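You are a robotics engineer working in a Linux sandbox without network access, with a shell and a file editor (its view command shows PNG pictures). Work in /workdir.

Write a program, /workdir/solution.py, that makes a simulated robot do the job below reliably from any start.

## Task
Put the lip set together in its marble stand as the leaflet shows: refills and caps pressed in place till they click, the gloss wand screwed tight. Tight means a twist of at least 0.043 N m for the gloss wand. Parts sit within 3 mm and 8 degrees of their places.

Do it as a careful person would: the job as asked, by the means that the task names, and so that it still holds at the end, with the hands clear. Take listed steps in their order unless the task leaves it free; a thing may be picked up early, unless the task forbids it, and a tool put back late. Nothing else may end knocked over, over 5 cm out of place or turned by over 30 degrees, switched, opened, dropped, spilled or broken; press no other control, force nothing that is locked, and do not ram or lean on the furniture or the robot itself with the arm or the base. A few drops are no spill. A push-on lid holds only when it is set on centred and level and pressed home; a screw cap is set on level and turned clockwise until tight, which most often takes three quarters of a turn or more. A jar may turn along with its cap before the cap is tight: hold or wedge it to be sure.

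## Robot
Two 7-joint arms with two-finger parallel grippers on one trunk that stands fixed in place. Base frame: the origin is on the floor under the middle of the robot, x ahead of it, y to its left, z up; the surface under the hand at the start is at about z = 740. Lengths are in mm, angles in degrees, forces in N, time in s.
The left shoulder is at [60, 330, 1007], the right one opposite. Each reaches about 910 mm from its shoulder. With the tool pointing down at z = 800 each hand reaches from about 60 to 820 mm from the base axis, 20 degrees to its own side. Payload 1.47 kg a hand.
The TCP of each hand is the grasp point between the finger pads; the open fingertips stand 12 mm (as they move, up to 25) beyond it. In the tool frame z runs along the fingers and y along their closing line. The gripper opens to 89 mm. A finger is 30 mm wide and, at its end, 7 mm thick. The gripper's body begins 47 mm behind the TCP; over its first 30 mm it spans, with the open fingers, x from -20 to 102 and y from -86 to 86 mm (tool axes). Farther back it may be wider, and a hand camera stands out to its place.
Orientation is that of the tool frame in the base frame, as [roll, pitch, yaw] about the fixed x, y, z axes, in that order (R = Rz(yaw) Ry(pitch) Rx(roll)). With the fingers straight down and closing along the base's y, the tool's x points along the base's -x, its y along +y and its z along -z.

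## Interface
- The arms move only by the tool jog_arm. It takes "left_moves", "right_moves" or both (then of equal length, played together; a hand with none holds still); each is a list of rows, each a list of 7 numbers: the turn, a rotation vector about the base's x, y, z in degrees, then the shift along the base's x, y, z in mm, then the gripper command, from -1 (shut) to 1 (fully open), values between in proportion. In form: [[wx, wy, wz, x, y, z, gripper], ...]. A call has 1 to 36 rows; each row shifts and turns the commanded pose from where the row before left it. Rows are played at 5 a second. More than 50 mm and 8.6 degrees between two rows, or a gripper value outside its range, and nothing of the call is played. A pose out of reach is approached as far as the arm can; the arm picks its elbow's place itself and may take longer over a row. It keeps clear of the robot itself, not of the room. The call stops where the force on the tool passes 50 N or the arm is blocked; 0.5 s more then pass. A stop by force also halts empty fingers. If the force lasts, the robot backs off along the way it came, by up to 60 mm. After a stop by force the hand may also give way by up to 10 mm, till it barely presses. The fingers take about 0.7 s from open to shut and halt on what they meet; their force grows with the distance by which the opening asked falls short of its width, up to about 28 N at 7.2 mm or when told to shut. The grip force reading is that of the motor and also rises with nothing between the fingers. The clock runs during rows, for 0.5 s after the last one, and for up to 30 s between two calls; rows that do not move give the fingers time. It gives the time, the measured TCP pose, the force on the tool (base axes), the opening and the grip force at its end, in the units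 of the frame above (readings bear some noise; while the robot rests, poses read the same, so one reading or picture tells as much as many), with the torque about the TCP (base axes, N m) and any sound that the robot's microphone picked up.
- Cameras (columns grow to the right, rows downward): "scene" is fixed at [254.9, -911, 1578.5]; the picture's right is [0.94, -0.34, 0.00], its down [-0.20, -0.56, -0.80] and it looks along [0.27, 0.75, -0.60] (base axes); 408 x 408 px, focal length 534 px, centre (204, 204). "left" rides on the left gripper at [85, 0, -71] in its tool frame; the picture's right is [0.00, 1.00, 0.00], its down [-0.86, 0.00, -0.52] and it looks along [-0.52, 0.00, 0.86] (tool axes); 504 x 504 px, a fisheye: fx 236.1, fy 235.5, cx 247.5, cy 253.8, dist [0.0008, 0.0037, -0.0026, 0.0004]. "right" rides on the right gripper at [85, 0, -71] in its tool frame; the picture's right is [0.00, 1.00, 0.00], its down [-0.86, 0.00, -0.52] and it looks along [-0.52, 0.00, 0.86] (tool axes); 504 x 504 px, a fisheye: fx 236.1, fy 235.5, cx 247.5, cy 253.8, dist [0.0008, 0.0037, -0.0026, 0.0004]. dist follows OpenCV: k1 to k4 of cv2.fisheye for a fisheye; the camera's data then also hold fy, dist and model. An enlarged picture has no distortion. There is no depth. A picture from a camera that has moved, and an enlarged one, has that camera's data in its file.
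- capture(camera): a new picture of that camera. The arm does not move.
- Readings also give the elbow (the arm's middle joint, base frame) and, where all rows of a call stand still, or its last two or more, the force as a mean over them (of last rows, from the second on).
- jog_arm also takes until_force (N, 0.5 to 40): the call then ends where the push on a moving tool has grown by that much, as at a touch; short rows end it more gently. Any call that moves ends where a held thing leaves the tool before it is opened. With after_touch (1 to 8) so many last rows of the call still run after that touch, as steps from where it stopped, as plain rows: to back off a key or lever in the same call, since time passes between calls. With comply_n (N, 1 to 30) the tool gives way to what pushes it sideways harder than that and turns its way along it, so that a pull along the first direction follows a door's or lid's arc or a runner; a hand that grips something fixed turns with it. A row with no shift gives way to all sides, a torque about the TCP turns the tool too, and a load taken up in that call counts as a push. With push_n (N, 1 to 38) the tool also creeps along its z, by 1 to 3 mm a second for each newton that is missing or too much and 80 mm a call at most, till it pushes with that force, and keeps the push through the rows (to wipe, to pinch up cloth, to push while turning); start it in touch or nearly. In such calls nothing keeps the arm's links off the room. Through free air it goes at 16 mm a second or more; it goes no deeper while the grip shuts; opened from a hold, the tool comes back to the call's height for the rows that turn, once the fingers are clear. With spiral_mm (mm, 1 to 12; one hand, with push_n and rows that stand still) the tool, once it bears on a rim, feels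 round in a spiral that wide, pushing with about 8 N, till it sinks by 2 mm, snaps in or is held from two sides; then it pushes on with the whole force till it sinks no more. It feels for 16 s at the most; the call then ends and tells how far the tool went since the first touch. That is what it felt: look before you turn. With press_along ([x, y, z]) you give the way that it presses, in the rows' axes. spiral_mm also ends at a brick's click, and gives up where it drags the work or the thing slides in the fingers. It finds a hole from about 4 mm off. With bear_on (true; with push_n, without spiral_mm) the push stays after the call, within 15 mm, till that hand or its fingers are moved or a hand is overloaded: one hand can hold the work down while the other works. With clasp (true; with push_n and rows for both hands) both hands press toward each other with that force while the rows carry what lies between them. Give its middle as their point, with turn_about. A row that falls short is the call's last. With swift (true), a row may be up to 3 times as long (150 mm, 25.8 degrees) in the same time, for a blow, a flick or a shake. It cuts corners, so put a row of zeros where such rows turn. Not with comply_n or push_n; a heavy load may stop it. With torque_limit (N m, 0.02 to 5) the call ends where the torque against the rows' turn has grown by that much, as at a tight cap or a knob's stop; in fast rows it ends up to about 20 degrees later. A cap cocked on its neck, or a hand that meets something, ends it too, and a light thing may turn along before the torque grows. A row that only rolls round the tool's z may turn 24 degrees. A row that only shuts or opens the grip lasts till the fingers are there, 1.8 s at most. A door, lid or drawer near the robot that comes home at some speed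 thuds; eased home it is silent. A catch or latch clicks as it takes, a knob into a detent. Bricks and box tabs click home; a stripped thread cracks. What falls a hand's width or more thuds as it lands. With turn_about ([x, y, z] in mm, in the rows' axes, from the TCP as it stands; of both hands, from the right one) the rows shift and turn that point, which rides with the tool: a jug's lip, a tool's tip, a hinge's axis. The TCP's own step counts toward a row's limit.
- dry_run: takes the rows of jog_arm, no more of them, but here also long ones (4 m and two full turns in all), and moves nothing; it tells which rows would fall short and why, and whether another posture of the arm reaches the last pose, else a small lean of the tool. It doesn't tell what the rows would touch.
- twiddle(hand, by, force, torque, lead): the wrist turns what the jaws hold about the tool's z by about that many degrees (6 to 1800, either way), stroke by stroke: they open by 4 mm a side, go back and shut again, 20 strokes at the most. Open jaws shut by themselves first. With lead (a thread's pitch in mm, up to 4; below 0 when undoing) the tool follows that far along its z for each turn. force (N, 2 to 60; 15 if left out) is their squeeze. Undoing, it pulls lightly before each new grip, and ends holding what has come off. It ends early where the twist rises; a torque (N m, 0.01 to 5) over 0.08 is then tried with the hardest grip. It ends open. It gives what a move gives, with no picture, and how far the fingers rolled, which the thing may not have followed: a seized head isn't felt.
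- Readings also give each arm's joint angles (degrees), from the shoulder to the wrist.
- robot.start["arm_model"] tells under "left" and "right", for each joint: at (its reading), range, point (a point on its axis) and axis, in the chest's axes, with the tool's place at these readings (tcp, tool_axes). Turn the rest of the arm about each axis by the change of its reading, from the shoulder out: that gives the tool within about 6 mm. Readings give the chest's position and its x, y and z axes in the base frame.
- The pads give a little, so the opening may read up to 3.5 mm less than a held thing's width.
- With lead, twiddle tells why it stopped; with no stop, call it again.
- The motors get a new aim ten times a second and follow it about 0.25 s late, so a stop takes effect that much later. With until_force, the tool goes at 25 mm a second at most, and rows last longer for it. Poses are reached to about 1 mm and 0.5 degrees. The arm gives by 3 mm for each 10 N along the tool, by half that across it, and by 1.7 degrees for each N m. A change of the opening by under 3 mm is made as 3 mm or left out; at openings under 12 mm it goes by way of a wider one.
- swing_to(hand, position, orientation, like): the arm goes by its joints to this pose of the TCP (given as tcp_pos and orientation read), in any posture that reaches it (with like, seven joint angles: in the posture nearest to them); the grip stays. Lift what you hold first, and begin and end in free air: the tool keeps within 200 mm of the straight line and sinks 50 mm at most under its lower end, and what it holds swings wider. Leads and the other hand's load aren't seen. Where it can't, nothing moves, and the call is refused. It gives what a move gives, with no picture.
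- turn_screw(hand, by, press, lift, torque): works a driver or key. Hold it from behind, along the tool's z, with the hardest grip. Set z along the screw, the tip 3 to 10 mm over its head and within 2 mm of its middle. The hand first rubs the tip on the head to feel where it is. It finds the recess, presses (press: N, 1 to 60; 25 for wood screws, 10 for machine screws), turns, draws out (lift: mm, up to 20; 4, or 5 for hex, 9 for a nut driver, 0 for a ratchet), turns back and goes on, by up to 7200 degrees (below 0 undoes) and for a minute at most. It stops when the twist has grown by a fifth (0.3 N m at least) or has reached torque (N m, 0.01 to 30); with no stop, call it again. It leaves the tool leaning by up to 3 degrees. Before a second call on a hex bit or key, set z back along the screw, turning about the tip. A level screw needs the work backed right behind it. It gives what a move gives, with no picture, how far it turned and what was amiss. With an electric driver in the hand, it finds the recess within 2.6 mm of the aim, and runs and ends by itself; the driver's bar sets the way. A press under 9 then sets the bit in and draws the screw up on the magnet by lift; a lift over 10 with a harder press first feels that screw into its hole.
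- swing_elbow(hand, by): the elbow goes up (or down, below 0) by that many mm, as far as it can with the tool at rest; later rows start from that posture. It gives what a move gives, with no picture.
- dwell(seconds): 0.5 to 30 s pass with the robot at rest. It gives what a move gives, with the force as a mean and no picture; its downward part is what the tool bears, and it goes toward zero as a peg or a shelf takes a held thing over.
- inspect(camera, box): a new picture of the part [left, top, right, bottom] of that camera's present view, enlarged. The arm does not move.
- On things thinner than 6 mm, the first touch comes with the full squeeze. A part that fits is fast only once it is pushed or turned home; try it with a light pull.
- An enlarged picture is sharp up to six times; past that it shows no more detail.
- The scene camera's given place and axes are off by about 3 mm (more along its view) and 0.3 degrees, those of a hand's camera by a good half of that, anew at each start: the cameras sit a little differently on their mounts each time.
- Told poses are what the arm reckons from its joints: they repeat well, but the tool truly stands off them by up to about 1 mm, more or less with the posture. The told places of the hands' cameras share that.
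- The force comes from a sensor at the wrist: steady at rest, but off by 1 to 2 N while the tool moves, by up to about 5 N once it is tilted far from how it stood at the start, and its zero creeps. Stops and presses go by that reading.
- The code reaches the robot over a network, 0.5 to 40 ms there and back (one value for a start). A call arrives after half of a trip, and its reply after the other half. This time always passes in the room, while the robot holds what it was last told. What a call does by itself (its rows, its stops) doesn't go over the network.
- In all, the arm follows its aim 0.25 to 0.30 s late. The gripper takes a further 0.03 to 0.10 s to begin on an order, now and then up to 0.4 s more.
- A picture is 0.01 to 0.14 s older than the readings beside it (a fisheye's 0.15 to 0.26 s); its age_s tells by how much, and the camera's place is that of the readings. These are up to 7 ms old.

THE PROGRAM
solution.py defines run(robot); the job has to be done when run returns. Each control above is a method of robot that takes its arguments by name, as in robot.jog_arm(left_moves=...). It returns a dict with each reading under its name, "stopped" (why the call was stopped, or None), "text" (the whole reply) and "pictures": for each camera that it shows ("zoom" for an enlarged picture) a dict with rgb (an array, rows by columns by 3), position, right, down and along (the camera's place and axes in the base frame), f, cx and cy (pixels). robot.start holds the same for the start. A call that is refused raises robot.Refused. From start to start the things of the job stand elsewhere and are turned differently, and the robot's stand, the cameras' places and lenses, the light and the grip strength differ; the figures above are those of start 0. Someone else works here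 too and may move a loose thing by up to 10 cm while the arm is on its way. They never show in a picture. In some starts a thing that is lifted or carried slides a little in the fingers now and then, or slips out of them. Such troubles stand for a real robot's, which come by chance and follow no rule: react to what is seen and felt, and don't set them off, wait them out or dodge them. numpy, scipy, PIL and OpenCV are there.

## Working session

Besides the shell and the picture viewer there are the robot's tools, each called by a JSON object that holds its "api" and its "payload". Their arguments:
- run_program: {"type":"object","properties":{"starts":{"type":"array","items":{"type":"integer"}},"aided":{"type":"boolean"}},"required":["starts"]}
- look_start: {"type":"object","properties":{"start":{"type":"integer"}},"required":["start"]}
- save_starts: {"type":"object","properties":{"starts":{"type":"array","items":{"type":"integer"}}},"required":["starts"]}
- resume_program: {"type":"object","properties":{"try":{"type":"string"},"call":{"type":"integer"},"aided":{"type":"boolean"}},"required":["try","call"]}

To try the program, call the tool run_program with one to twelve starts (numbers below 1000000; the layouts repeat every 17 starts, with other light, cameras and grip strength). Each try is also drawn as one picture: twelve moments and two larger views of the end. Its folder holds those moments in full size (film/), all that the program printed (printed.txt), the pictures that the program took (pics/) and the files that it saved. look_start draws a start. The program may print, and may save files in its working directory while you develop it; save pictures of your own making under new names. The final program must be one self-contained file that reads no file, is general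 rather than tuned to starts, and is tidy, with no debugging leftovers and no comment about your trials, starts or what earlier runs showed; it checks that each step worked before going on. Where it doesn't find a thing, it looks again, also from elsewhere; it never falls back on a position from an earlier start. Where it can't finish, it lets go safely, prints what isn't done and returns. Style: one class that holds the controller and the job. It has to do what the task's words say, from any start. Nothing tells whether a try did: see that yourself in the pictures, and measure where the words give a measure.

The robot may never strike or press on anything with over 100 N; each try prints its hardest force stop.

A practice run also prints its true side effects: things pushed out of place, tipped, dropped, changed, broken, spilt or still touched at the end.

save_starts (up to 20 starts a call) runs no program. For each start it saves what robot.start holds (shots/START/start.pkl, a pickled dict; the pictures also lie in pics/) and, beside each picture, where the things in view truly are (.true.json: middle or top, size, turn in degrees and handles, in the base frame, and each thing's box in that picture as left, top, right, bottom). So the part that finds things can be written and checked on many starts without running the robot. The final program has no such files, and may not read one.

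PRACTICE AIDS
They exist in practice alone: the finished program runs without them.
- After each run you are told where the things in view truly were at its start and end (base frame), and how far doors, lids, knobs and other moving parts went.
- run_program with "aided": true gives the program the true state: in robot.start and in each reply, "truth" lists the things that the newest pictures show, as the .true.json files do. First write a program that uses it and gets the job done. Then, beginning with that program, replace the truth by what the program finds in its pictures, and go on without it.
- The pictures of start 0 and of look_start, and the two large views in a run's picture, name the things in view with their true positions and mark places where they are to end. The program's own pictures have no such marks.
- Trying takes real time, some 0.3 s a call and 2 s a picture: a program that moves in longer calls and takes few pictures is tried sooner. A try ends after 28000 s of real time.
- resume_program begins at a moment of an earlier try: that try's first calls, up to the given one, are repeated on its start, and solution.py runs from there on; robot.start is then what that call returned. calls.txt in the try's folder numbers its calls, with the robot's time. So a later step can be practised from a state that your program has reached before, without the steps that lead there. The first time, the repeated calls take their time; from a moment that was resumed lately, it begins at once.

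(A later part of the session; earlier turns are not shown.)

{"api": "run_program", "payload": {"starts": [306,307,308,309,310,311,312,313,314,315], "aided": false}}

```text
start 306: the program ran to its end; ended at 797 s after 548 calls; force stops 0; side effects: none; picture: runs/042_start306/film.png
truly, at the start (base frame, mm): marble lipstick stand middle [520.0, 128.0, 753.0], turned 40.0 degrees; lipstick case middle [780.0, -71.0, 762.0], turned -34.0 degrees; lipstick case middle [644.0, 331.0, 762.0], turned 54.0 degrees; lip gloss tube middle [779.0, 12.0, 772.0], turned -103.0 degrees; lipstick refill middle [607.0, -211.0, 778.0], turned -124.0 degrees; square lipstick cap middle [674.0, 189.0, 752.0], turned 85.0 degrees; lipstick refill middle [632.0, -175.0, 778.0], turned -124.0 degrees; square lipstick cap middle [686.0, -90.0, 752.0], turned 64.0 degrees; gloss wand middle [576.0, -258.0, 799.0], turned -124.0 degrees; refill holder middle [603.0, -218.0, 771.0], turned -124.0 degrees
truly, at the end (base frame, mm): marble lipstick stand middle [520.0, 128.0, 753.0], turned 40.0 degrees; lipstick case middle [480.0, 94.0, 770.0], turned 40.0 degrees; lipstick case middle [520.0, 128.0, 770.0], turned 40.0 degrees; lip gloss tube middle [560.0, 161.0, 780.0], turned -52.0 degrees; square lipstick cap middle [480.0, 94.0, 806.0], turned 40.0 degrees; square lipstick cap middle [520.0, 128.0, 806.0], turned -50.0 degrees; gloss wand middle [560.0, 161.0, 802.0], turned 128.0 degrees

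start 307: the program ran to its end; ended at 883 s after 570 calls; force stops 0; side effects: none; picture: runs/042_start307/film.png
truly, at the start (base frame, mm): marble lipstick stand middle [436.0, -58.0, 753.0], turned 131.0 degrees; lipstick case middle [669.0, 357.0, 762.0], turned -45.0 degrees; lipstick case middle [583.0, 255.0, 762.0], turned 95.0 degrees; lip gloss tube middle [595.0, -5.0, 772.0], turned 93.0 degrees; lipstick refill middle [681.0, -241.0, 778.0], turned -117.0 degrees; square lipstick cap middle [652.0, 176.0, 752.0], turned 179.0 degrees; lipstick refill middle [701.0, -202.0, 778.0], turned -117.0 degrees; square lipstick cap middle [591.0, 364.0, 752.0], turned 91.0 degrees; gloss wand middle [656.0, -291.0, 799.0], turned -117.0 degrees; refill holder middle [678.0, -249.0, 771.0], turned -117.0 degrees
truly, at the end (base frame, mm): marble lipstick stand middle [436.0, -58.0, 753.0], turned 131.0 degrees; lipstick case middle [470.0, -98.0, 770.0], turned -49.0 degrees; lipstick case middle [437.0, -59.0, 770.0], turned 41.0 degrees; lip gloss tube middle [402.0, -19.0, 780.0], turned 42.0 degrees; square lipstick cap middle [470.0, -98.0, 806.0], turned 41.0 degrees; lipstick refill middle [437.0, -59.0, 790.0], turned -49.0 degrees; square lipstick cap middle [437.0, -59.0, 806.0], turned -139.0 degrees; gloss wand middle [402.0, -19.0, 802.0], turned 131.0 degrees

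start 308: the program ran to its end; ended at 935 s after 631 calls; force stops 0; side effects: none; picture: runs/042_start308/film.png
truly, at the start (base frame, mm): marble lipstick stand middle [736.0, -222.0, 753.0], turned -83.0 degrees; lipstick case middle [502.0, -103.0, 762.0], turned -104.0 degrees; lipstick case middle [575.0, 63.0, 762.0], turned 14.0 degrees; lip gloss tube middle [562.0, 137.0, 772.0], turned 63.0 degrees; lipstick refill middle [518.0, -259.0, 778.0], turned -54.0 degrees; square lipstick cap middle [701.0, -36.0, 752.0], turned 177.0 degrees; lipstick refill middle [492.0, -224.0, 778.0], turned -54.0 degrees; square lipstick cap middle [568.0, -61.0, 752.0], turned -145.0 degrees; gloss wand middle [551.0, -304.0, 799.0], turned -54.0 degrees; refill holder middle [523.0, -266.0, 771.0], turned -54.0 degrees
truly, at the end (base frame, mm): marble lipstick stand middle [737.0, -222.0, 753.0], turned -83.0 degrees; lipstick case middle [731.0, -170.0, 770.0], turned -83.0 degrees; lipstick case middle [737.0, -222.0, 770.0], turned 7.0 degrees; lip gloss tube middle [743.0, -273.0, 780.0], turned 5.0 degrees; square lipstick cap middle [731.0, -170.0, 806.0], turned -173.0 degrees; square lipstick cap middle [737.0, -222.0, 806.0], turned -173.0 degrees; gloss wand middle [743.0, -273.0, 802.0], turned 95.0 degrees; refill holder middle [523.0, -266.0, 771.0], turned -54.0 degrees

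start 309: the program ran to its end; ended at 836 s after 540 calls; force stops 0; side effects: none; picture: runs/042_start309/film.png
truly, at the start (base frame, mm): marble lipstick stand middle [639.0, 45.0, 753.0], turned 158.0 degrees; lipstick case middle [543.0, 254.0, 762.0], turned -39.0 degrees; lipstick case middle [455.0, 13.0, 762.0], turned -100.0 degrees; lip gloss tube middle [658.0, -284.0, 772.0], turned 48.0 degrees; lipstick refill middle [514.0, -249.0, 778.0], turned -128.0 degrees; square lipstick cap middle [759.0, 155.0, 752.0], turned -27.0 degrees; lipstick refill middle [541.0, -214.0, 778.0], turned -128.0 degrees; square lipstick cap middle [583.0, 163.0, 752.0], turned -89.0 degrees; gloss wand middle [480.0, -293.0, 799.0], turned -128.0 degrees; refill holder middle [510.0, -255.0, 771.0], turned -128.0 degrees
truly, at the end (base frame, mm): marble lipstick stand middle [640.0, 46.0, 753.0], turned 158.0 degrees; lipstick case middle [688.0, 26.0, 770.0], turned -22.0 degrees; lipstick case middle [640.0, 45.0, 770.0], turned -113.0 degrees; lip gloss tube middle [592.0, 65.0, 780.0], turned 65.0 degrees; square lipstick cap middle [688.0, 26.0, 806.0], turned 158.0 degrees; square lipstick cap middle [640.0, 45.0, 806.0], turned 157.0 degrees; gloss wand middle [592.0, 65.0, 802.0], turned 125.0 degrees; refill holder middle [510.0, -255.0, 771.0], turned -128.0 degrees

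start 310: the program ran to its end; ended at 729 s after 480 calls; force stops 0; side effects: none; picture: runs/042_start310/film.png
truly, at the start (base frame, mm): marble lipstick stand middle [384.0, 66.0, 753.0], turned 25.0 degrees; lipstick case middle [485.0, 192.0, 762.0], turned -89.0 degrees; lipstick case middle [783.0, 399.0, 762.0], turned -76.0 degrees; lip gloss tube middle [676.0, 274.0, 772.0], turned -90.0 degrees; lipstick refill middle [643.0, -36.0, 778.0], turned -62.0 degrees; square lipstick cap middle [620.0, 317.0, 752.0], turned 130.0 degrees; lipstick refill middle [622.0, 3.0, 778.0], turned -62.0 degrees; square lipstick cap middle [497.0, 339.0, 752.0], turned 55.0 degrees; gloss wand middle [669.0, -85.0, 799.0], turned -62.0 degrees; refill holder middle [646.0, -43.0, 771.0], turned -62.0 degrees
truly, at the end (base frame, mm): marble lipstick stand middle [384.0, 66.0, 753.0], turned 25.0 degrees; lipstick case middle [337.0, 43.0, 770.0], turned -154.0 degrees; lipstick case middle [384.0, 65.0, 770.0], turned -155.0 degrees; lip gloss tube middle [431.0, 88.0, 780.0], turned -154.0 degrees; lipstick refill middle [337.0, 43.0, 790.0], turned -34.0 degrees; square lipstick cap middle [337.0, 43.0, 806.0], turned -63.0 degrees; lipstick refill middle [384.0, 65.0, 790.0], turned -48.0 degrees; square lipstick cap middle [384.0, 65.0, 806.0], turned 25.0 degrees; gloss wand middle [431.0, 88.0, 802.0], turned 116.0 degrees

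start 311: the program ran to its end; ended at 1022 s after 663 calls; force stops 0; side effects: none; picture: runs/042_start311/film.png
truly, at the start (base frame, mm): marble lipstick stand middle [570.0, 62.0, 753.0], turned 41.0 degrees; lipstick case middle [504.0, -110.0, 762.0], turned -75.0 degrees; lipstick case middle [574.0, 283.0, 762.0], turned 100.0 degrees; lip gloss tube middle [445.0, -233.0, 772.0], turned 48.0 degrees; lipstick refill middle [684.0, -216.0, 778.0], turned -109.0 degrees; square lipstick cap middle [755.0, 159.0, 752.0], turned -149.0 degrees; lipstick refill middle [698.0, -175.0, 778.0], turned -109.0 degrees; square lipstick cap middle [655.0, 262.0, 752.0], turned 136.0 degrees; gloss wand middle [666.0, -269.0, 799.0], turned -109.0 degrees; refill holder middle [682.0, -224.0, 771.0], turned -109.0 degrees
truly, at the end (base frame, mm): marble lipstick stand middle [571.0, 63.0, 753.0], turned 41.0 degrees; lipstick case middle [532.0, 29.0, 770.0], turned -49.0 degrees; lipstick case middle [571.0, 62.0, 770.0], turned 41.0 degrees; lip gloss tube middle [610.0, 97.0, 780.0], turned 39.0 degrees; square lipstick cap middle [532.0, 29.0, 806.0], turned -49.0 degrees; square lipstick cap middle [571.0, 62.0, 806.0], turned 131.0 degrees; gloss wand middle [610.0, 97.0, 802.0], turned 129.0 degrees

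start 312: the program ran to its end; ended at 804 s after 529 calls; force stops 0; side effects: none; picture: runs/042_start312/film.png
truly, at the start (base frame, mm): marble lipstick stand middle [603.0, -16.0, 753.0], turned 9.0 degrees; lipstick case middle [730.0, 109.0, 762.0], turned 23.0 degrees; lipstick case middle [554.0, 227.0, 762.0], turned -97.0 degrees; lip gloss tube middle [719.0, -152.0, 772.0], turned -92.0 degrees; lipstick refill middle [583.0, -158.0, 778.0], turned -60.0 degrees; square lipstick cap middle [579.0, 79.0, 752.0], turned 20.0 degrees; lipstick refill middle [561.0, -120.0, 778.0], turned -60.0 degrees; square lipstick cap middle [395.0, 224.0, 752.0], turned -69.0 degrees; gloss wand middle [611.0, -207.0, 799.0], turned -60.0 degrees; refill holder middle [587.0, -165.0, 771.0], turned -60.0 degrees
truly, at the end (base frame, mm): marble lipstick stand middle [604.0, -16.0, 753.0], turned 9.0 degrees; lipstick case middle [553.0, -25.0, 770.0], turned 9.0 degrees; lipstick case middle [604.0, -16.0, 770.0], turned -81.0 degrees; lip gloss tube middle [655.0, -8.0, 780.0], turned -80.0 degrees; lipstick refill middle [553.0, -25.0, 790.0], turned -36.0 degrees; square lipstick cap middle [553.0, -25.0, 806.0], turned -170.0 degrees; lipstick refill middle [604.0, -16.0, 790.0], turned -36.0 degrees; square lipstick cap middle [604.0, -16.0, 806.0], turned 99.0 degrees; gloss wand middle [655.0, -8.0, 802.0], turned 162.0 degrees

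start 313: the program ran to its end; ended at 942 s after 615 calls; force stops 0; side effects: none; picture: runs/042_start313/film.png
truly, at the start (base frame, mm): marble lipstick stand middle [490.0, 29.0, 753.0], turned -46.0 degrees; lipstick case middle [617.0, 164.0, 762.0], turned -164.0 degrees; lipstick case middle [599.0, 277.0, 762.0], turned 12.0 degrees; lip gloss tube middle [679.0, -128.0, 772.0], turned 24.0 degrees; lipstick refill middle [588.0, -258.0, 778.0], turned -113.0 degrees; square lipstick cap middle [665.0, 19.0, 752.0], turned 176.0 degrees; lipstick refill middle [605.0, -217.0, 778.0], turned -113.0 degrees; square lipstick cap middle [695.0, 254.0, 752.0], turned -175.0 degrees; gloss wand middle [567.0, -310.0, 799.0], turned -113.0 degrees; refill holder middle [585.0, -265.0, 771.0], turned -113.0 degrees
truly, at the end (base frame, mm): marble lipstick stand middle [490.0, 29.0, 753.0], turned -46.0 degrees; lipstick case middle [454.0, 66.0, 770.0], turned 134.0 degrees; lipstick case middle [490.0, 29.0, 770.0], turned -46.0 degrees; lip gloss tube middle [526.0, -9.0, 780.0], turned 45.0 degrees; lipstick refill middle [454.0, 66.0, 790.0], turned -106.0 degrees; square lipstick cap middle [454.0, 66.0, 806.0], turned 44.0 degrees; lipstick refill middle [490.0, 29.0, 790.0], turned -106.0 degrees; square lipstick cap middle [490.0, 29.0, 806.0], turned 44.0 degrees; gloss wand middle [526.0, -9.0, 802.0], turned 121.0 degrees

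start 314: the program ran to its end; ended at 1087 s after 682 calls; force stops 0; side effects: none; picture: runs/042_start314/film.png
truly, at the start (base frame, mm): marble lipstick stand middle [629.0, 183.0, 753.0], turned -57.0 degrees; lipstick case middle [558.0, 44.0, 762.0], turned 164.0 degrees; lipstick case middle [746.0, 71.0, 762.0], turned 143.0 degrees; lip gloss tube middle [659.0, -325.0, 772.0], turned -169.0 degrees; lipstick refill middle [546.0, -141.0, 778.0], turned -68.0 degrees; square lipstick cap middle [715.0, 333.0, 752.0], turned -164.0 degrees; lipstick refill middle [529.0, -101.0, 778.0], turned -68.0 degrees; square lipstick cap middle [501.0, 267.0, 752.0], turned -49.0 degrees; gloss wand middle [567.0, -193.0, 799.0], turned -68.0 degrees; refill holder middle [549.0, -149.0, 771.0], turned -68.0 degrees
truly, at the end (base frame, mm): marble lipstick stand middle [629.0, 183.0, 753.0], turned -57.0 degrees; lipstick case middle [601.0, 226.0, 770.0], turned -147.0 degrees; lipstick case middle [630.0, 183.0, 770.0], turned 123.0 degrees; lip gloss tube middle [658.0, 140.0, 780.0], turned -149.0 degrees; square lipstick cap middle [601.0, 226.0, 806.0], turned -146.0 degrees; square lipstick cap middle [630.0, 183.0, 806.0], turned -147.0 degrees; gloss wand middle [658.0, 140.0, 802.0], turned 121.0 degrees

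start 315: the program ran to its end; ended at 860 s after 558 calls; force stops 0; side effects: none; picture: runs/042_start315/film.png
truly, at the start (base frame, mm): marble lipstick stand middle [641.0, 34.0, 753.0], turned 0.0 degrees; lipstick case middle [594.0, -178.0, 762.0], turned 64.0 degrees; lipstick case middle [659.0, 299.0, 762.0], turned -132.0 degrees; lip gloss tube middle [557.0, -365.0, 772.0], turned 13.0 degrees; lipstick refill middle [747.0, -301.0, 778.0], turned -77.0 degrees; square lipstick cap middle [424.0, 5.0, 752.0], turned -121.0 degrees; lipstick refill middle [737.0, -259.0, 778.0], turned -77.0 degrees; square lipstick cap middle [483.0, -60.0, 752.0], turned 87.0 degrees; gloss wand middle [760.0, -356.0, 799.0], turned -77.0 degrees
truly, at the end (base frame, mm): marble lipstick stand middle [641.0, 34.0, 753.0], turned 0.0 degrees; lipstick case middle [589.0, 34.0, 770.0], turned 90.0 degrees; lipstick case middle [641.0, 34.0, 770.0], turned -180.0 degrees; lip gloss tube middle [693.0, 34.0, 780.0], turned 88.0 degrees; square lipstick cap middle [589.0, 34.0, 806.0], turned -90.0 degrees; square lipstick cap middle [641.0, 34.0, 806.0], turned 90.0 degrees; gloss wand middle [693.0, 34.0, 802.0], turned 148.0 degrees
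```

```bash
cd /workdir && for s in 306 307 308 309 310 311 312 313 314 315; do echo "== $s"; cat runs/042_start$s/printed.txt | cut -c1-200 | head -20; done; ls runs/042_start306 runs/042_start306/film; head -20 runs/042_start306/calls.txt | cut -c1-200
```

```text
== 306
== 307
== 308
== 309
== 310
== 311
== 312
== 313
== 314
== 315
runs/042_start306:
calls.txt
film
film.png
pics
printed.txt
solution.py

runs/042_start306/film:
00_0s.png
01_50s.png
02_74s.png
03_111s.png
04_140s.png
05_197s.png
06_247s.png
07_344s.png
08_426s.png
09_586s.png
10_691s.png
11_797s.png
1 1.1 s dwell
2 1.1 s inspect
3 2.3 s dwell
4 2.3 s inspect
5 3.6 s dwell
6 3.6 s inspect
7 4.8 s dwell
8 4.8 s inspect
9 8.9 s swing_to
10 10.3 s swing_to
11 11.3 s dwell
12 11.3 s capture
13 13.8 s swing_to
14 14.8 s dwell
15 14.8 s capture
16 17.4 s swing_to
17 19.8 s swing_to
18 20.8 s dwell
19 20.8 s capture
20 22.7 s swing_to
```

View /workdir/runs/042_start314/film.png

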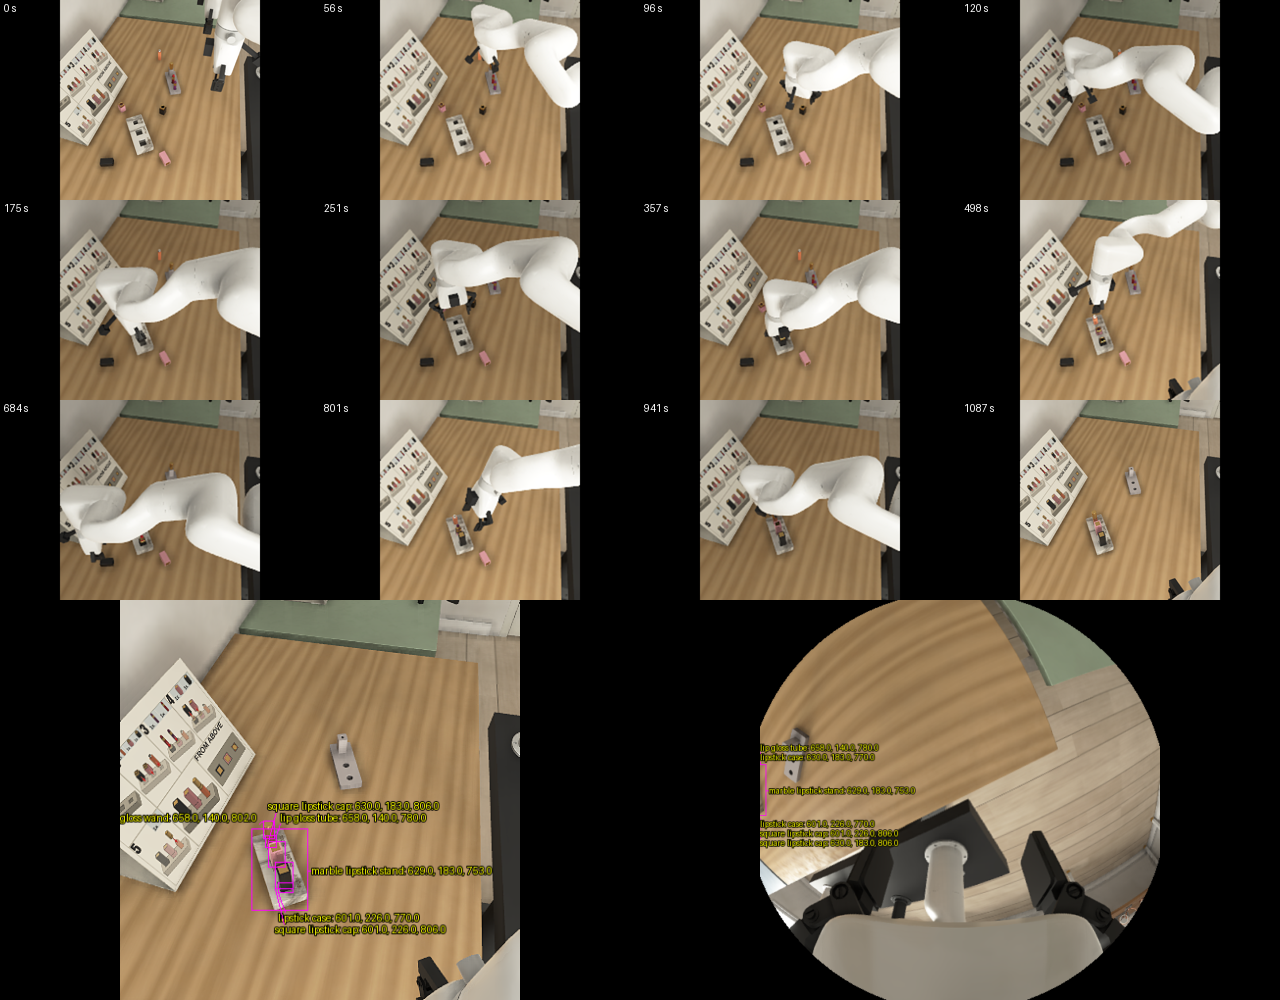

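```bash
cd /workdir && sed -n 420,960p solution.py
```

```text
def freedom(spread, axes=np.eye(3)):
    """The six steps that a pose is in doubt by: `spread` along and round the given axes."""
    return np.kron(np.eye(2), axes.T) * np.array(spread, float)[:, None]


def match_colours(thing, poses, views, basis):
    """Improves several guesses side by side by shrinking random steps; gives the best and its score."""
    random, pivot = np.random.default_rng(0), np.array([0, 0, thing.height / 2])
    for stage in range(9):
        steps = random.normal(size=(len(poses), max(24, 160 // len(poses)), 6)) @ basis * 0.72 ** stage
        steps[:, 0] = 0
        tries = nudged(poses[:, None], steps, pivot)
        scores = colour_match(thing, tries.reshape(-1, 4, 4), views)[0].reshape(len(poses), -1)
        order = np.argsort(-scores.max(1))[:max(4, int(0.6 * len(poses)))]
        poses = tries[order, scores.argmax(1)[order]]
    return poses[0], scores.max()


def edge_lines(thing, eye):
    """Points on a thing's rims and on its contours as seen from the eye, and the directions of these lines."""
    lines, spacing = [], min(thing.size / 40, 2.5)
    for solid in thing.solids + thing.holes:
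        for ring in solid.rings[solid.sharp]:
            points, normals, _ = outline(solid, ring, spacing)
            lines.append((points, np.cross((0, 0, 1), normals)))
    for solid in thing.solids:
        for low, high in zip(solid.rings, solid.rings[1:]):
            heights = np.arange(low[0] + spacing / 2, high[0], spacing) if low[1] == high[1] else []
            for side in (-1, 1):
                point = np.array([solid.x, 0.0])
                for _ in range(4):
                    normal = side * unit((eye[:2] - point)[::-1] * (1, -1))
                    point = (solid.x, 0) + np.sign(normal) * (low[1:3] - low[3]) + low[3] * normal
                points = np.c_[np.tile(point, (len(heights), 1)), heights]
                lines.append((points, 0 * points + (0, 0, 1)))
    return joined(*lines)


def visible_edges(thing, pose, view):
    eye = apply(inv(pose), view.pose[None, :3, 3])[0]
    points, directions = edge_lines(thing, eye)
    beams = points + unit(eye - points) * np.arange(0.7, 70, 1.5)[:, None, None]
    hidden = (within(thing.solids, beams, -0.1) & ~within(thing.holes, beams, 0.1)).any(0)
    depth = sample(view.depth, project(view, apply(pose, points))[None])[0]
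    shown = ~hidden & (np.linalg.norm(points - eye, axis=1) < depth)
    return points[shown], directions[shown]


def edge_profiles(thing, pose, views, reach, moves):
    """Across each expected edge: the contrast within `reach` mm, and how each move shifts the edge."""
    offsets, profiles = np.linspace(-reach, reach, 41), []
    for view in views:
        points, directions = visible_edges(thing, pose, view)
        if len(points) == 0:
            continue
        placed = apply(pose, points)
        pixels = project(view, placed)
        across = unit(project(view, apply(pose, points + 0.1 * directions)) - pixels)[:, ::-1] * (1, -1)
        zoom = view.focal[0] / np.linalg.norm(placed - view.pose[:3, 3], axis=1)
        places = pixels[:, None] + (across * zoom[:, None])[:, None] * offsets[:, None]
        slope = sum(sample(image, places) * across[:, axis, None, None] for axis, image in enumerate(view.slopes))
        effects = ((project(view, apply(moves, points)) - pixels) * across).sum(2) / zoom
        profiles.append((np.linalg.norm(slope, axis=2), effects.T))
    return (offsets, *joined(*profiles)) if profiles else (offsets, [], [])


def match_edges(thing, pose, views, basis):
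    """Draws a pose onto the pictures' edges; gives it and the share of the expected edges found there."""
    random, pivot, gone = np.random.default_rng(0), np.array([0, 0, thing.height / 2]), np.zeros(6)
    spread = np.linalg.norm(basis, axis=1)
    widest = 2.5 * max(*spread[:3], np.radians(max(spread[3:])) * thing.size / 3)
    for reach in (widest, widest / 2, 1.0, 0.6, 0.5):
        offsets, contrast, effects = edge_profiles(thing, pose, views, reach, nudged(pose, 0.01 * basis, pivot))
        if len(contrast) < 30:
            return pose, 0.0
        effects, strength, rows = effects / 0.01, contrast / (contrast + 0.02), np.arange(len(contrast))
        peaks = (contrast > np.roll(contrast, 1, 1)) & (contrast >= np.roll(contrast, -1, 1)) & (contrast > 0.008)
        peaks[:, [0, -1]] = False
        step = np.zeros(6)
        if reach > 1:
            width = np.eye(6) * reach / widest
            for _ in range(10):
                tries = step + random.normal(size=(300, 6)) @ width
                columns = np.interp(tries @ effects.T, offsets, np.arange(len(offsets)))
                scores = sample(strength, np.stack(np.broadcast_arrays(columns, rows), -1)).mean(1)
                best = tries[np.argsort(0.002 * ((tries + gone) ** 2).sum(1) - scores)[:25]]
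                step, width = best.mean(0), np.linalg.cholesky(1.3 * np.cov(best.T) + 1e-6 * np.eye(6)).T
        else:
            column = (peaks * strength * np.exp(-(offsets / reach) ** 2)).argmax(1)
            weight, found = (peaks * strength)[rows, column], offsets[column]
            for _ in range(6):
                trust = weight / (1 + ((effects @ step - found) / 0.15) ** 2) / 0.4 ** 2
                step = np.linalg.solve(effects.T * trust @ effects + np.eye(6), effects.T @ (trust * found) - gone)
        pose, gone = nudged(pose, step @ basis, pivot), gone + step
    return pose, np.mean((weight > 0) & (np.abs(effects @ step - found) < 0.3))


def fit(thing, views, poses, rough, fine, doubt=0.0):
    """The best pose near the given ones, by colours and then by edges, and how well it fits, up to about 1."""
    pose = poses if rough is None else match_colours(thing, poses.reshape(-1, 4, 4), views, rough)[0]
    poses, supports = zip(*[match_edges(thing, pose, [view], fine) for view in views])
    pose = mean_pose(poses)
    # The pale trays show fewer of their edges than the parts do.
    support = np.mean(supports) / (0.83 if thing.colour == 'grey' else 1)
    colour = np.divide(*colour_match(thing, pose[None], views))[0]
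    # The gold on a case or a cap tells its ends apart; where little of it is in sight, it counts little.
    gold = 0.5
    if thing.kind in ('case', 'cap'):
        confirmed, shown = colour_match(thing, pose[None], views, 'gold')
        gold = (confirmed[0] + 10) / (shown[0] + 20)
    quality = support * max(1 - ((1 - colour) / 1.6) ** 3, 0.8 * thing.examined) + 0.12 * (gold - 0.5)
    return Record(pose=pose, support=support, colour=colour, gold=gold, quality=quality - doubt)


def best_fit(thing, views, trials, enough=GOOD_FIT):
    """The pose from the first trial that fits well enough, else from the best; None if none fits."""
    fits = []
    for trial in trials:
        fits.append(fit(thing, views, *trial))
        if fits[-1].quality > enough:
            break
    best = max(fits, key=lambda found: found.quality)
    return best.pose if best.quality > FAIR_FIT else None


# Holds

def berth_at(pose, parent=None, sunk=0):
    """A single place for a part, on the table or counted from the thing that carries it."""
    return Record(parent=parent, poses=pose[None], sunk=sunk, drop=0)


def cheapest(plans):
    return min((plan for plan in plans if np.isfinite(plan.cost)), key=lambda plan: plan.cost, default=None)


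def repeats(part, tools, within_mm):
    """How often a hand has already been at about each tool pose for the sake of a part."""
    return sum((angle < 10) & (distance < within_mm) for angle, distance in (apart(tools, old) for old in part.tried))


def finger_gap(thing, pose, tools):
    """How far the fingers, shut on a part or just open, stay above its lowest point."""
    fingers = joined(finger_boxes(thing.how.width), finger_boxes(thing.how.width + 14))
    return lowest(fingers, tools) - lowest(thing.boxes, pose)


def breadth(part, pose, tool):
    """About how wide a part is between the fingers."""
    x, y, z = np.abs(tool[:3, 1] @ pose[:3, :3])
    return part.how.width * (np.hypot(x, y) if part.how.round else x + y) + 0.7 * part.height * z


def holds_for(part, start, goal, berth):
    """For each side and slant the best tool pose on a part that is to go from one pose to another.

    Gives these holds in the part's frame, their costs and how far above the goal each has to let go.
    """
    how, tip, found = part.how, fingertip(part.how.width), []
    across, along = combinations(np.arange(-24, 25, 2), np.arange(-10, part.height + 10, 1.5))
    lines = np.array([-1, 0, 1]) * how.width * (0.2 if how.round else 0.35)
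    band = np.transpose(combinations(lines, [0], np.arange(*how.band) + 0.5))
    sides = np.arange(0, 360, 15 if how.round and upright(start) else 90)
    for slant in range(-180, 180, 15):
        holds = shift(across, 0, along) @ pointing(0, slant) @ shift(z=-tip)
        x, _, z = np.moveaxis(apply(inv(holds), band), -1, 0)
        touched = (np.abs(x) < 13) & (z < tip - 1.5) & (z > tip - 35)
        contact = touched.sum(1) / len(lines)
        depth = tip - apply(inv(holds), np.outer([0, part.height], UP))[..., 2].min(1)
        off_centre = np.abs((x * touched).sum(1)) / (touched.sum(1) + 1)
        flaws = 2 * np.maximum(18 - contact, 0) + 0.1 * depth + 0.3 * off_centre
        firm = (contact >= 7) & (depth < 55)
        for side in sides if firm.any() else []:
            turned = turn(z=side) @ holds[firm]
            if min(lean(start @ turned[0]), lean(goal @ turned[0])) < 100:
                continue
            short = np.maximum(berth.sunk + 2.5 - finger_gap(part, goal, goal @ turned), 0)
            usable = (finger_gap(part, start, start @ turned) > 2.5) & (short <= berth.drop)
            cost = np.where(usable, flaws[firm] + (short > 0) * (25 + short), np.inf)
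            if usable.any():
                found.append((turned[cost.argmin()], cost.min(), short[cost.argmin()]))
    return [np.array(column) for column in zip(*found)]


def squared(part, pose):
    """A part's pose in the tool frame, once the shut fingers have centred it and lined it up."""
    side = pose[1, :2]
    if not part.how.round:
        side = side * (np.abs(side) == np.abs(side).max())
    steps = np.degrees(np.cross(unit(pose[:3, :2] @ side), (0, 1, 0)))
    return nudged(pose, np.r_[0, -middle(part, pose)[1], 0, steps], UP * part.height / 2)


class LipSetJob:
    """Finds the parts with the hand cameras and assembles them."""

    def __init__(self, robot):
        self.robot = robot
        self.state = robot.start
        self.working = None
        self.tabletop = None
        self.arms = {hand: self.load_arm(hand) for hand in HANDS}
        self.aim = {hand: self.tool(hand) for hand in HANDS}
        self.grip = {hand: 1.0 for hand in HANDS}
        self.cameras = {hand: self.load_camera(hand) for hand in HANDS}
        self.things = {name: new_thing(name, kind, colour) for name, kind, colour in THINGS}

    def where(self, thing):
        """A thing's pose; its own record counts from the hand or the thing that carries it."""
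        if thing.hand:
            return self.tool(thing.hand) @ thing.pose
        return thing.pose if thing.parent is None else self.where(thing.parent) @ thing.pose

    def load(self, hand):
        return next((thing for thing in self.things.values() if thing.hand == hand), None)

    def note(self, thing, pose, parent=None, hand=None):
        thing.parent, thing.hand, thing.pose = parent, hand, np.eye(4)
        if parent or hand:
            pose = inv(self.where(thing)) @ pose
        thing.pose = pose

    def taker(self, part):
        return self.things[SEATS[part.name][0]]

    def seat(self, part):
        """The berth that a part is to end in, with the poses, alike but for a turn, that it may have there."""
        poses = shift(*SEATS[part.name][1]) @ turn(z=np.arange(0, 360, 15 if part.how.round else 90))
        return Record(parent=self.taker(part), poses=poses, sunk=part.how.sunk, drop=part.how.drop)

    def poses_at(self, berth):
        return berth.poses if berth.parent is None else self.where(berth.parent) @ berth.poses

    def base_of(self, thing):
        return self.base_of(thing.parent) if thing.parent else thing

    def family(self, thing):
        """The thing and all that it carries."""
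        return [thing] + [member for other in self.things.values() if other.parent is thing
                          for member in self.family(other)]

    # Arm model

    def load_arm(self, hand):
        start = self.robot.start
        chest = pose_from(start['chest position'], np.transpose(start['chest axes']))
        model = start['arm_model'][hand]
        axes = np.array(model['axis']) @ chest[:3, :3].T
        tool = chest @ pose_from(model['tcp'], np.transpose(model['tool_axes']))
        tool[:3, :3] = Rotation.from_matrix(tool[:3, :3]).as_matrix()
        return Record(at=np.array(model['at']), limits=np.array(model['range']), tool=tool,
                      axes=axes / np.linalg.norm(axes, axis=1, keepdims=True),
                      points=apply(chest, np.array(model['point'])))

    def forward(self, hand, joints):
        """Tool poses, joint axes and joint places for a stack of joint angles."""
        arm = self.arms[hand]
        carried, axes, points = shift(np.zeros(len(joints))), [], []
        for axis, point, angles in zip(arm.axes, arm.points, (joints - arm.at).T):
            axes.append(carried[:, :3, :3] @ axis)
            points.append(carried[:, :3, :3] @ point + carried[:, :3, 3])
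            carried = carried @ shift(*point) @ turn(*np.outer(axis, angles)) @ shift(*-point)
        return carried @ arm.tool, np.stack(axes, 1), np.stack(points, 1)

    def inverse(self, hand, poses, near=None):
        """Joint angles for each pose, elbow up or `near` given ones, and what they have to spare."""
        arm = self.arms[hand]
        if near is None:
            toward = poses[:, :3, 3] - WRIST_BACK * poses[:, :3, 2] - arm.points[0]
            joints, elbow = np.tile([0.0, 30, 0, 90, 0, 70, 0], (len(poses), 1)), 0
            joints[:, 0] = np.degrees(np.arctan2(toward[:, 1], toward[:, 0])) * arm.axes[0, 2]
            tools, axes, _ = self.forward(hand, joints)
            roll = np.einsum('nji,nj->ni', tools[:, :3, :3], poses[:, :3, 0])
            joints[:, 6] = np.degrees(np.arctan2(roll[:, 1], roll[:, 0])) * (axes[:, 6] * tools[:, :3, 2]).sum(1)
        else:
            joints = near + np.zeros((len(poses), 7))
            elbow = self.forward(hand, joints)[1][:, 3, 2]
        for _ in range(24):
            tools, axes, points = self.forward(hand, joints)
            turns, shifts = difference(tools, poses)
            error = np.c_[shifts / 300, np.radians(turns), 0.3 * (elbow - axes[:, 3, 2])]
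            elbow_roll = 0.3 * np.cross(axes, axes[:, 3:4])[..., 2:] * (np.arange(7) < 3)[:, None]
            jacobian = np.concatenate([np.cross(axes, tools[:, None, :3, 3] - points) / 300, axes, elbow_roll], 2)
            damped = jacobian.transpose(0, 2, 1) @ jacobian + 0.002 * np.eye(7)
            step = (jacobian @ np.linalg.solve(damped, error[..., None]))[..., 0]
            joints += np.degrees(step / np.maximum(1, np.abs(step).max(1, keepdims=True) / 0.5))
        if near is None:
            joints = (joints + 180) % 360 - 180
        spare_turn = np.minimum(joints - arm.limits[:, 0], arm.limits[:, 1] - joints).min(1) - 10
        spare_reach = 636 - np.linalg.norm(points[:, 5] - arm.points[0], axis=1)
        found = np.abs(error[:, :6]).max(1) < 0.005
        return joints, np.where(found, np.minimum(spare_turn, spare_reach), -1)

    def joints(self, hand):
        return np.array(self.state[f'{hand}_joint angles'], float)

    def tool(self, hand):
        rotation = Rotation.from_euler('xyz', self.state[f'{hand}_orientation'], degrees=True)
        return pose_from(self.state[f'{hand}_tcp_pos'], rotation.as_matrix())

    def opening(self, hand):
        return self.state[f'{hand}_width']

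    # Free room

    def obstacles(self, without=(), floor=TABLE):
        """Everything that is known to stand on the table, and all below the floor."""
        return joined(boxes_from([(200, 1500, -1500, 1500, TABLE - 100, floor)]),
                      *[(self.where(thing) @ thing.boxes[0], thing.boxes[1]) for thing in self.things.values()
                        if thing.pose is not None and not thing.hand and thing not in without])

    def room(self, poses, opening, obstacles, load=None):
        """The room left round the hand and its load at each pose."""
        own, halves = hand_boxes(opening)
        if load:
            own, halves = joined((own, halves), (load.pose @ load.boxes[0], load.boxes[1]))
        return np.concatenate([gap((poses[first:first + 200, None] @ own, halves), obstacles)
                               for first in range(0, len(poses), 200)])

    def arm_room(self, hand, joints, obstacles):
        """The room left round the forearm and the wrist; the trunk and the other arm, parked, count too."""
        side, points = -HANDS[hand], self.forward(hand, joints)[2]
        robot = boxes_from([(-200, 130, -400, 400, 0, 1090), (-200, 420, 420 * side, 700 * side, 1000, 1500)])
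        centres = np.linspace(points[:, 3], points[:, 5], 4, axis=1)
        return gap((shift(*np.moveaxis(centres, -1, 0)), np.full((4, 3), 60.0)), joined(obstacles, robot))

    # Moves

    def call(self, control, **arguments):
        self.state = getattr(self.robot, control)(**arguments)
        heard = str(self.state.get('heard', ''))
        for part in filter(None, map(self.load, HANDS)):
            part.clicked |= 'snap' in heard or 'click' in heard
        return not self.state['stopped']

    def rows(self, hand, poses):
        chain = np.concatenate([self.aim[hand][None], poses])
        turns, shifts = difference(chain[:-1], chain[1:])
        rows = np.c_[turns, shifts, np.full(len(poses), self.grip[hand])].tolist()
        return [{f'{hand}_moves': rows[first:first + 36]} for first in range(0, len(rows), 36)]

    def follow(self, hand, poses, **options):
        """Takes the tool through the poses, one a row. False if something stopped it or it fell short."""
        done = all(self.call('jog_arm', **rows, **options) for rows in self.rows(hand, poses))
        done = done and apart(self.tool(hand), poses[-1])[1] < 8
        gave_way = 'push_n' in options or 'comply_n' in options
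        self.aim[hand] = poses[-1] if done and not gave_way else self.tool(hand)
        return done

    def slide(self, hand, goal, step=20.0, **options):
        """Moves the tool in a straight line, by at most `step` a row."""
        start = self.aim[hand]
        rotation, offset = difference(start, goal)
        count = int(max(np.linalg.norm(rotation) / 6, np.linalg.norm(offset) / step)) + 1
        shares = np.arange(1, count + 1) / count
        poses = turn(*np.outer(rotation, shares)) @ pose_from((0, 0, 0), start[:3, :3])
        poses[:, :3, 3] = start[:3, 3] + np.outer(shares, offset)
        return self.follow(hand, poses, **options)

    def rise(self, hand, by, **options):
        return self.slide(hand, shift(z=by) @ self.aim[hand], **options)

    def settle(self, hand, goal):
        """Slides to a pose and takes out what the tool, or the foot of its load, falls short by."""
        point = self.load(hand).pose if self.load(hand) else np.eye(4)
        if not self.slide(hand, goal, 10):
            return False
        for _ in range(2):
            offset = difference(self.tool(hand) @ point, goal @ point)[1]
            if np.linalg.norm(offset[:2]) > 0.25:
                self.slide(hand, shift(*offset) @ self.aim[hand])
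        return True

    def set_opening(self, hand, opening):
        grip = np.clip(2 * opening / FULL_OPENING - 1, -1, 1)
        if grip != self.grip[hand]:
            self.grip[hand] = grip
            self.follow(hand, self.aim[hand][None])

    def lifted(self, hand, poses, by):
        """The poses raised, and drawn toward the shoulder where they would leave the arm's reach."""
        def wrist(tools):
            return tools[..., :3, 3] - WRIST_BACK * tools[..., :3, 2] - self.arms[hand].points[0]
        raised = shift(z=by) @ poses
        reach = np.maximum(np.linalg.norm(wrist(poses), axis=-1), 640)
        offset = wrist(raised)
        allowed = np.sqrt(np.maximum(reach ** 2 - offset[..., 2] ** 2, 1))
        excess = np.maximum(1 - allowed / np.linalg.norm(offset[..., :2], axis=-1), 0)
        return shift(-excess * offset[..., 0], -excess * offset[..., 1]) @ raised

    def swing(self, hand, goal, joints):
        angles = Rotation.from_matrix(goal[:3, :3]).as_euler('xyz', degrees=True)
        try:
            done = self.call('swing_to', hand=hand, position=goal[:3, 3].tolist(), orientation=angles.tolist(),
                             like=joints.tolist())
        except self.robot.Refused:
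            return False
        self.aim[hand] = goal if done else self.tool(hand)
        return done

    def swing_over(self, hand, goal):
        """Takes the hand to a pose by its joints, going up first and down last as far as that needs."""
        obstacles = self.obstacles(floor=OVERHEAD)
        for height in (0, 40, 80, 130, 200, 280):
            ends = np.array([self.aim[hand], goal])
            ends = self.lifted(hand, ends, np.maximum(ends[:, 2, 3].min() + height - ends[:, 2, 3], 0))
            first = self.inverse(hand, ends[:1], self.joints(hand))[0][0]
            last = self.inverse(hand, ends[1:], self.inverse(hand, goal[None])[0])[0][0]
            tools = self.forward(hand, np.linspace(first, last, 30))[0]
            if self.room(tools, self.opening(hand), obstacles, self.load(hand)).min() < 25:
                continue
            if self.reposition(hand, ends[0]) and self.swing(hand, ends[1], last):
                return self.reposition(hand, goal)
            if self.state['stopped']:
                break
        return False

    def unwind(self, hand):
        """Lifts the hand well clear, raises the elbow and lets the fingers hang down from the wrist."""
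        level = OVERHEAD + 140
        if not self.reposition(hand, self.lifted(hand, self.aim[hand], max(level - self.aim[hand][2, 3], 0))):
            return False
        self.attempt(self.call, 'swing_elbow', hand=hand, by=300)
        tool = self.aim[hand] = self.tool(hand)
        plumb = turn(*(180 - lean(tool)) * unit(np.cross(UP, tool[:3, 2]))) @ pose_from((0, 0, 0), tool[:3, :3])
        wrist = tool[:3, 3] - WRIST_BACK * tool[:3, 2]
        self.slide(hand, self.lifted(hand, shift(*wrist[:2], TABLE) @ plumb, level - TABLE))
        return not self.state['stopped']

    def travel(self, hand, goal):
        """Takes the hand to a pose, with the other arm out of the way. False if it does not get there."""
        if not self.clear_way(hand):
            return False
        return self.swing_over(hand, goal) or self.unwind(hand) and self.swing_over(hand, goal)

    def carry(self, hand, goal):
        """Takes the held part to a tool pose gently, and no higher than the things on its way demand."""
        part, start = self.load(hand), self.aim[hand]
        first = self.inverse(hand, start[None], self.joints(hand))[0][0]
        last = self.inverse(hand, goal[None])[0][0] if apart(start, goal)[0] > 20 else first
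        last = self.inverse(hand, goal[None], last)[0][0]
        count = int(max(apart(start, goal)[1] / 16, np.abs(last - first).sum() / 12, apart(start, goal)[0] / 4)) + 2
        path = self.forward(hand, np.linspace(first, last, count))[0]
        path[[0, -1]] = start, goal
        feet = np.linspace(*[middle(part, pose @ part.pose) for pose in (start, goal)], count)
        path[:, :3, 3] += feet - middle(part, path @ part.pose)
        levels, obstacles = np.arange(0, 200, 8), self.obstacles()
        blocked = [self.room(shift(z=level) @ path, part.how.width, obstacles, part) < 12 for level in levels]
        needed = (np.array(blocked) * (levels + 8)[:, None]).max(0)
        heights = (needed - 10 * np.abs(np.subtract.outer(range(count), range(count)))).max(1)
        path = self.lifted(hand, path, heights)
        if not self.slide(hand, shift(z=min(heights[0], 62)) @ start, 8) or not self.slide(hand, path[0]):
            return False
        if any(self.robot.dry_run(**rows).get(f'{hand} hand would fall short')
               for rows in self.rows(hand, path[::count // 36 + 1])):
            return self.travel(hand, goal)
        return self.follow(hand, path[1:]) and self.reposition(hand, goal)

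    def reposition(self, hand, goal):
        return apart(self.aim[hand], goal)[1] < 1 or self.slide(hand, goal, 30)

    def clear_way(self, hand):
        """Sends the other arm out to its side. False if it does not get there."""
        other = next(name for name in HANDS if name != hand)
        if self.working != hand:
            self.working = other
            self.working = hand if self.park(other) else other
        return self.working == hand

    def park(self, hand):
        side = HANDS[hand]
        goal = shift(330, 520 * side, TABLE + 310) @ pointing(180 + 30 * side, 0)
        return apart(self.aim[hand], goal)[1] < 10 or self.travel(hand, goal)

    # Pictures

    def load_camera(self, hand):
        """Where a camera sits on its hand, and how it renders the table's wood."""
        picture = self.robot.start['pictures'][hand]
        axes = Rotation.from_matrix(np.transpose([picture['right'], picture['down'], picture['along']]))
        view = view_of(picture, pose_from(picture['position'], axes.as_matrix()))
        x, y = combinations(np.arange(380, 640, 10), np.arange(60, 400, 10) * HANDS[hand])
        wood = np.median(sample(view.rgb, project(view, np.c_[x, y, 0 * x + TABLE])[None])[0], 0)
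        return Record(lens=view, mount=inv(self.tool(hand)) @ view.pose, wood=wood)

    def calibrate(self, hand):
        """Corrects a camera's place on its hand by where it shows the open fingers."""
        views = [self.picture(hand, apply(self.tool(hand), corners(boxes_from([(-15, 15, y, y, -26, 12)]), 4)))
                 for y in (-48, 48)]
        expected = views[0].tool @ pose_from((0, 0, 0), [[0, 1, 0], [0, 0, 1], [1, 0, 0]])
        fingers = new_thing('fingers', 'fingers', 'black')
        seen, support = match_edges(fingers, expected, views, freedom((2.5, 2.5, 2.5, 0, 0, 0)))
        if support > 0.35:
            self.cameras[hand].mount = inv(views[0].tool) @ expected @ inv(seen) @ views[0].pose

    def picture(self, hand, points=None):
        """The hand camera's whole view, or the part that holds some points enlarged."""
        self.call('dwell', seconds=0.5)
        camera = self.cameras[hand]
        if points is None:
            return self.develop(hand, self.robot.capture(camera=hand)['pictures'][hand])
        camera.lens.pose = self.tool(hand) @ camera.mount
        pixels = project(camera.lens, points)
        half = np.clip(np.ptp(pixels, axis=0).max() / 2, 42, 115)
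        centre = np.clip((pixels.min(0) + pixels.max(0)) / 2, half, len(camera.lens.rgb) - half)
        box = np.r_[centre - half, centre + half].round().astype(int).tolist()
        return self.develop(hand, self.robot.inspect(camera=hand, box=box)['pictures']['zoom'])

    def close_up(self, hand, thing, margin):
        return self.picture(hand, apply(self.where(thing), corners(thing.boxes, margin)))

    def develop(self, hand, picture):
        """A picture with what the fits work on: its viewpoint, its colours and its slopes."""
        camera = self.cameras[hand]
        view = view_of(picture, self.tool(hand) @ camera.mount)
        view.tool, view.opening = self.tool(hand), self.opening(hand)
        view.evidence = colour_evidence(view.rgb, camera.wood)
        smooth = cv2.GaussianBlur(np.sqrt(view.rgb / camera.wood.mean()).astype(np.float32), (0, 0), 1.1)
        view.slopes = [cv2.Sobel(smooth, -1, *order, scale=1 / 8) for order in ((1, 0), (0, 1))]
        view.depth = np.full(view.rgb.shape[:2], 2000, np.float32)
        return view

    def go_and_face(self, point, distance, toward, hands=HANDS, target=None):
        """Brings a hand to where its camera sees the point from about the direction `toward`."""
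        obstacles = self.obstacles(floor=OVERHEAD)
        screens = self.obstacles(without=self.family(target) if target else ())
        headings, tilts, extras = combinations(np.arange(0, 360, 20), (-25, -10, 0, 10, 25, 40), (0, 45))
        poses = shift(*point) @ pointing(headings, tilts) @ shift(z=-distance - extras)
        roomy = self.room(poses, FULL_OPENING, obstacles) > 26
        choices = []
        for hand in hands:
            joints, spare = self.inverse(hand, poses)
            sight = unit((poses @ self.cameras[hand].mount)[:, :3, 3] - point)
            hidden = ray_lengths(point, sight, screens).min(0) < distance
            cost = (np.degrees(np.arccos(np.clip(sight @ unit(np.array(toward, float)), -1, 1))) + 60 * hidden
                    + 0.03 * np.abs(joints - self.joints(hand)).max(1) + 12 * (hand != self.working) + 0.2 * extras)
            usable = roomy & (spare > 0) & (self.arm_room(hand, joints, obstacles) > 10)
            choices += [(cost[i], hand, poses[i]) for i in np.flatnonzero(usable)]
        for _, hand, pose in sorted(choices, key=lambda choice: choice[0])[:3]:
            if self.travel(hand, pose):
```

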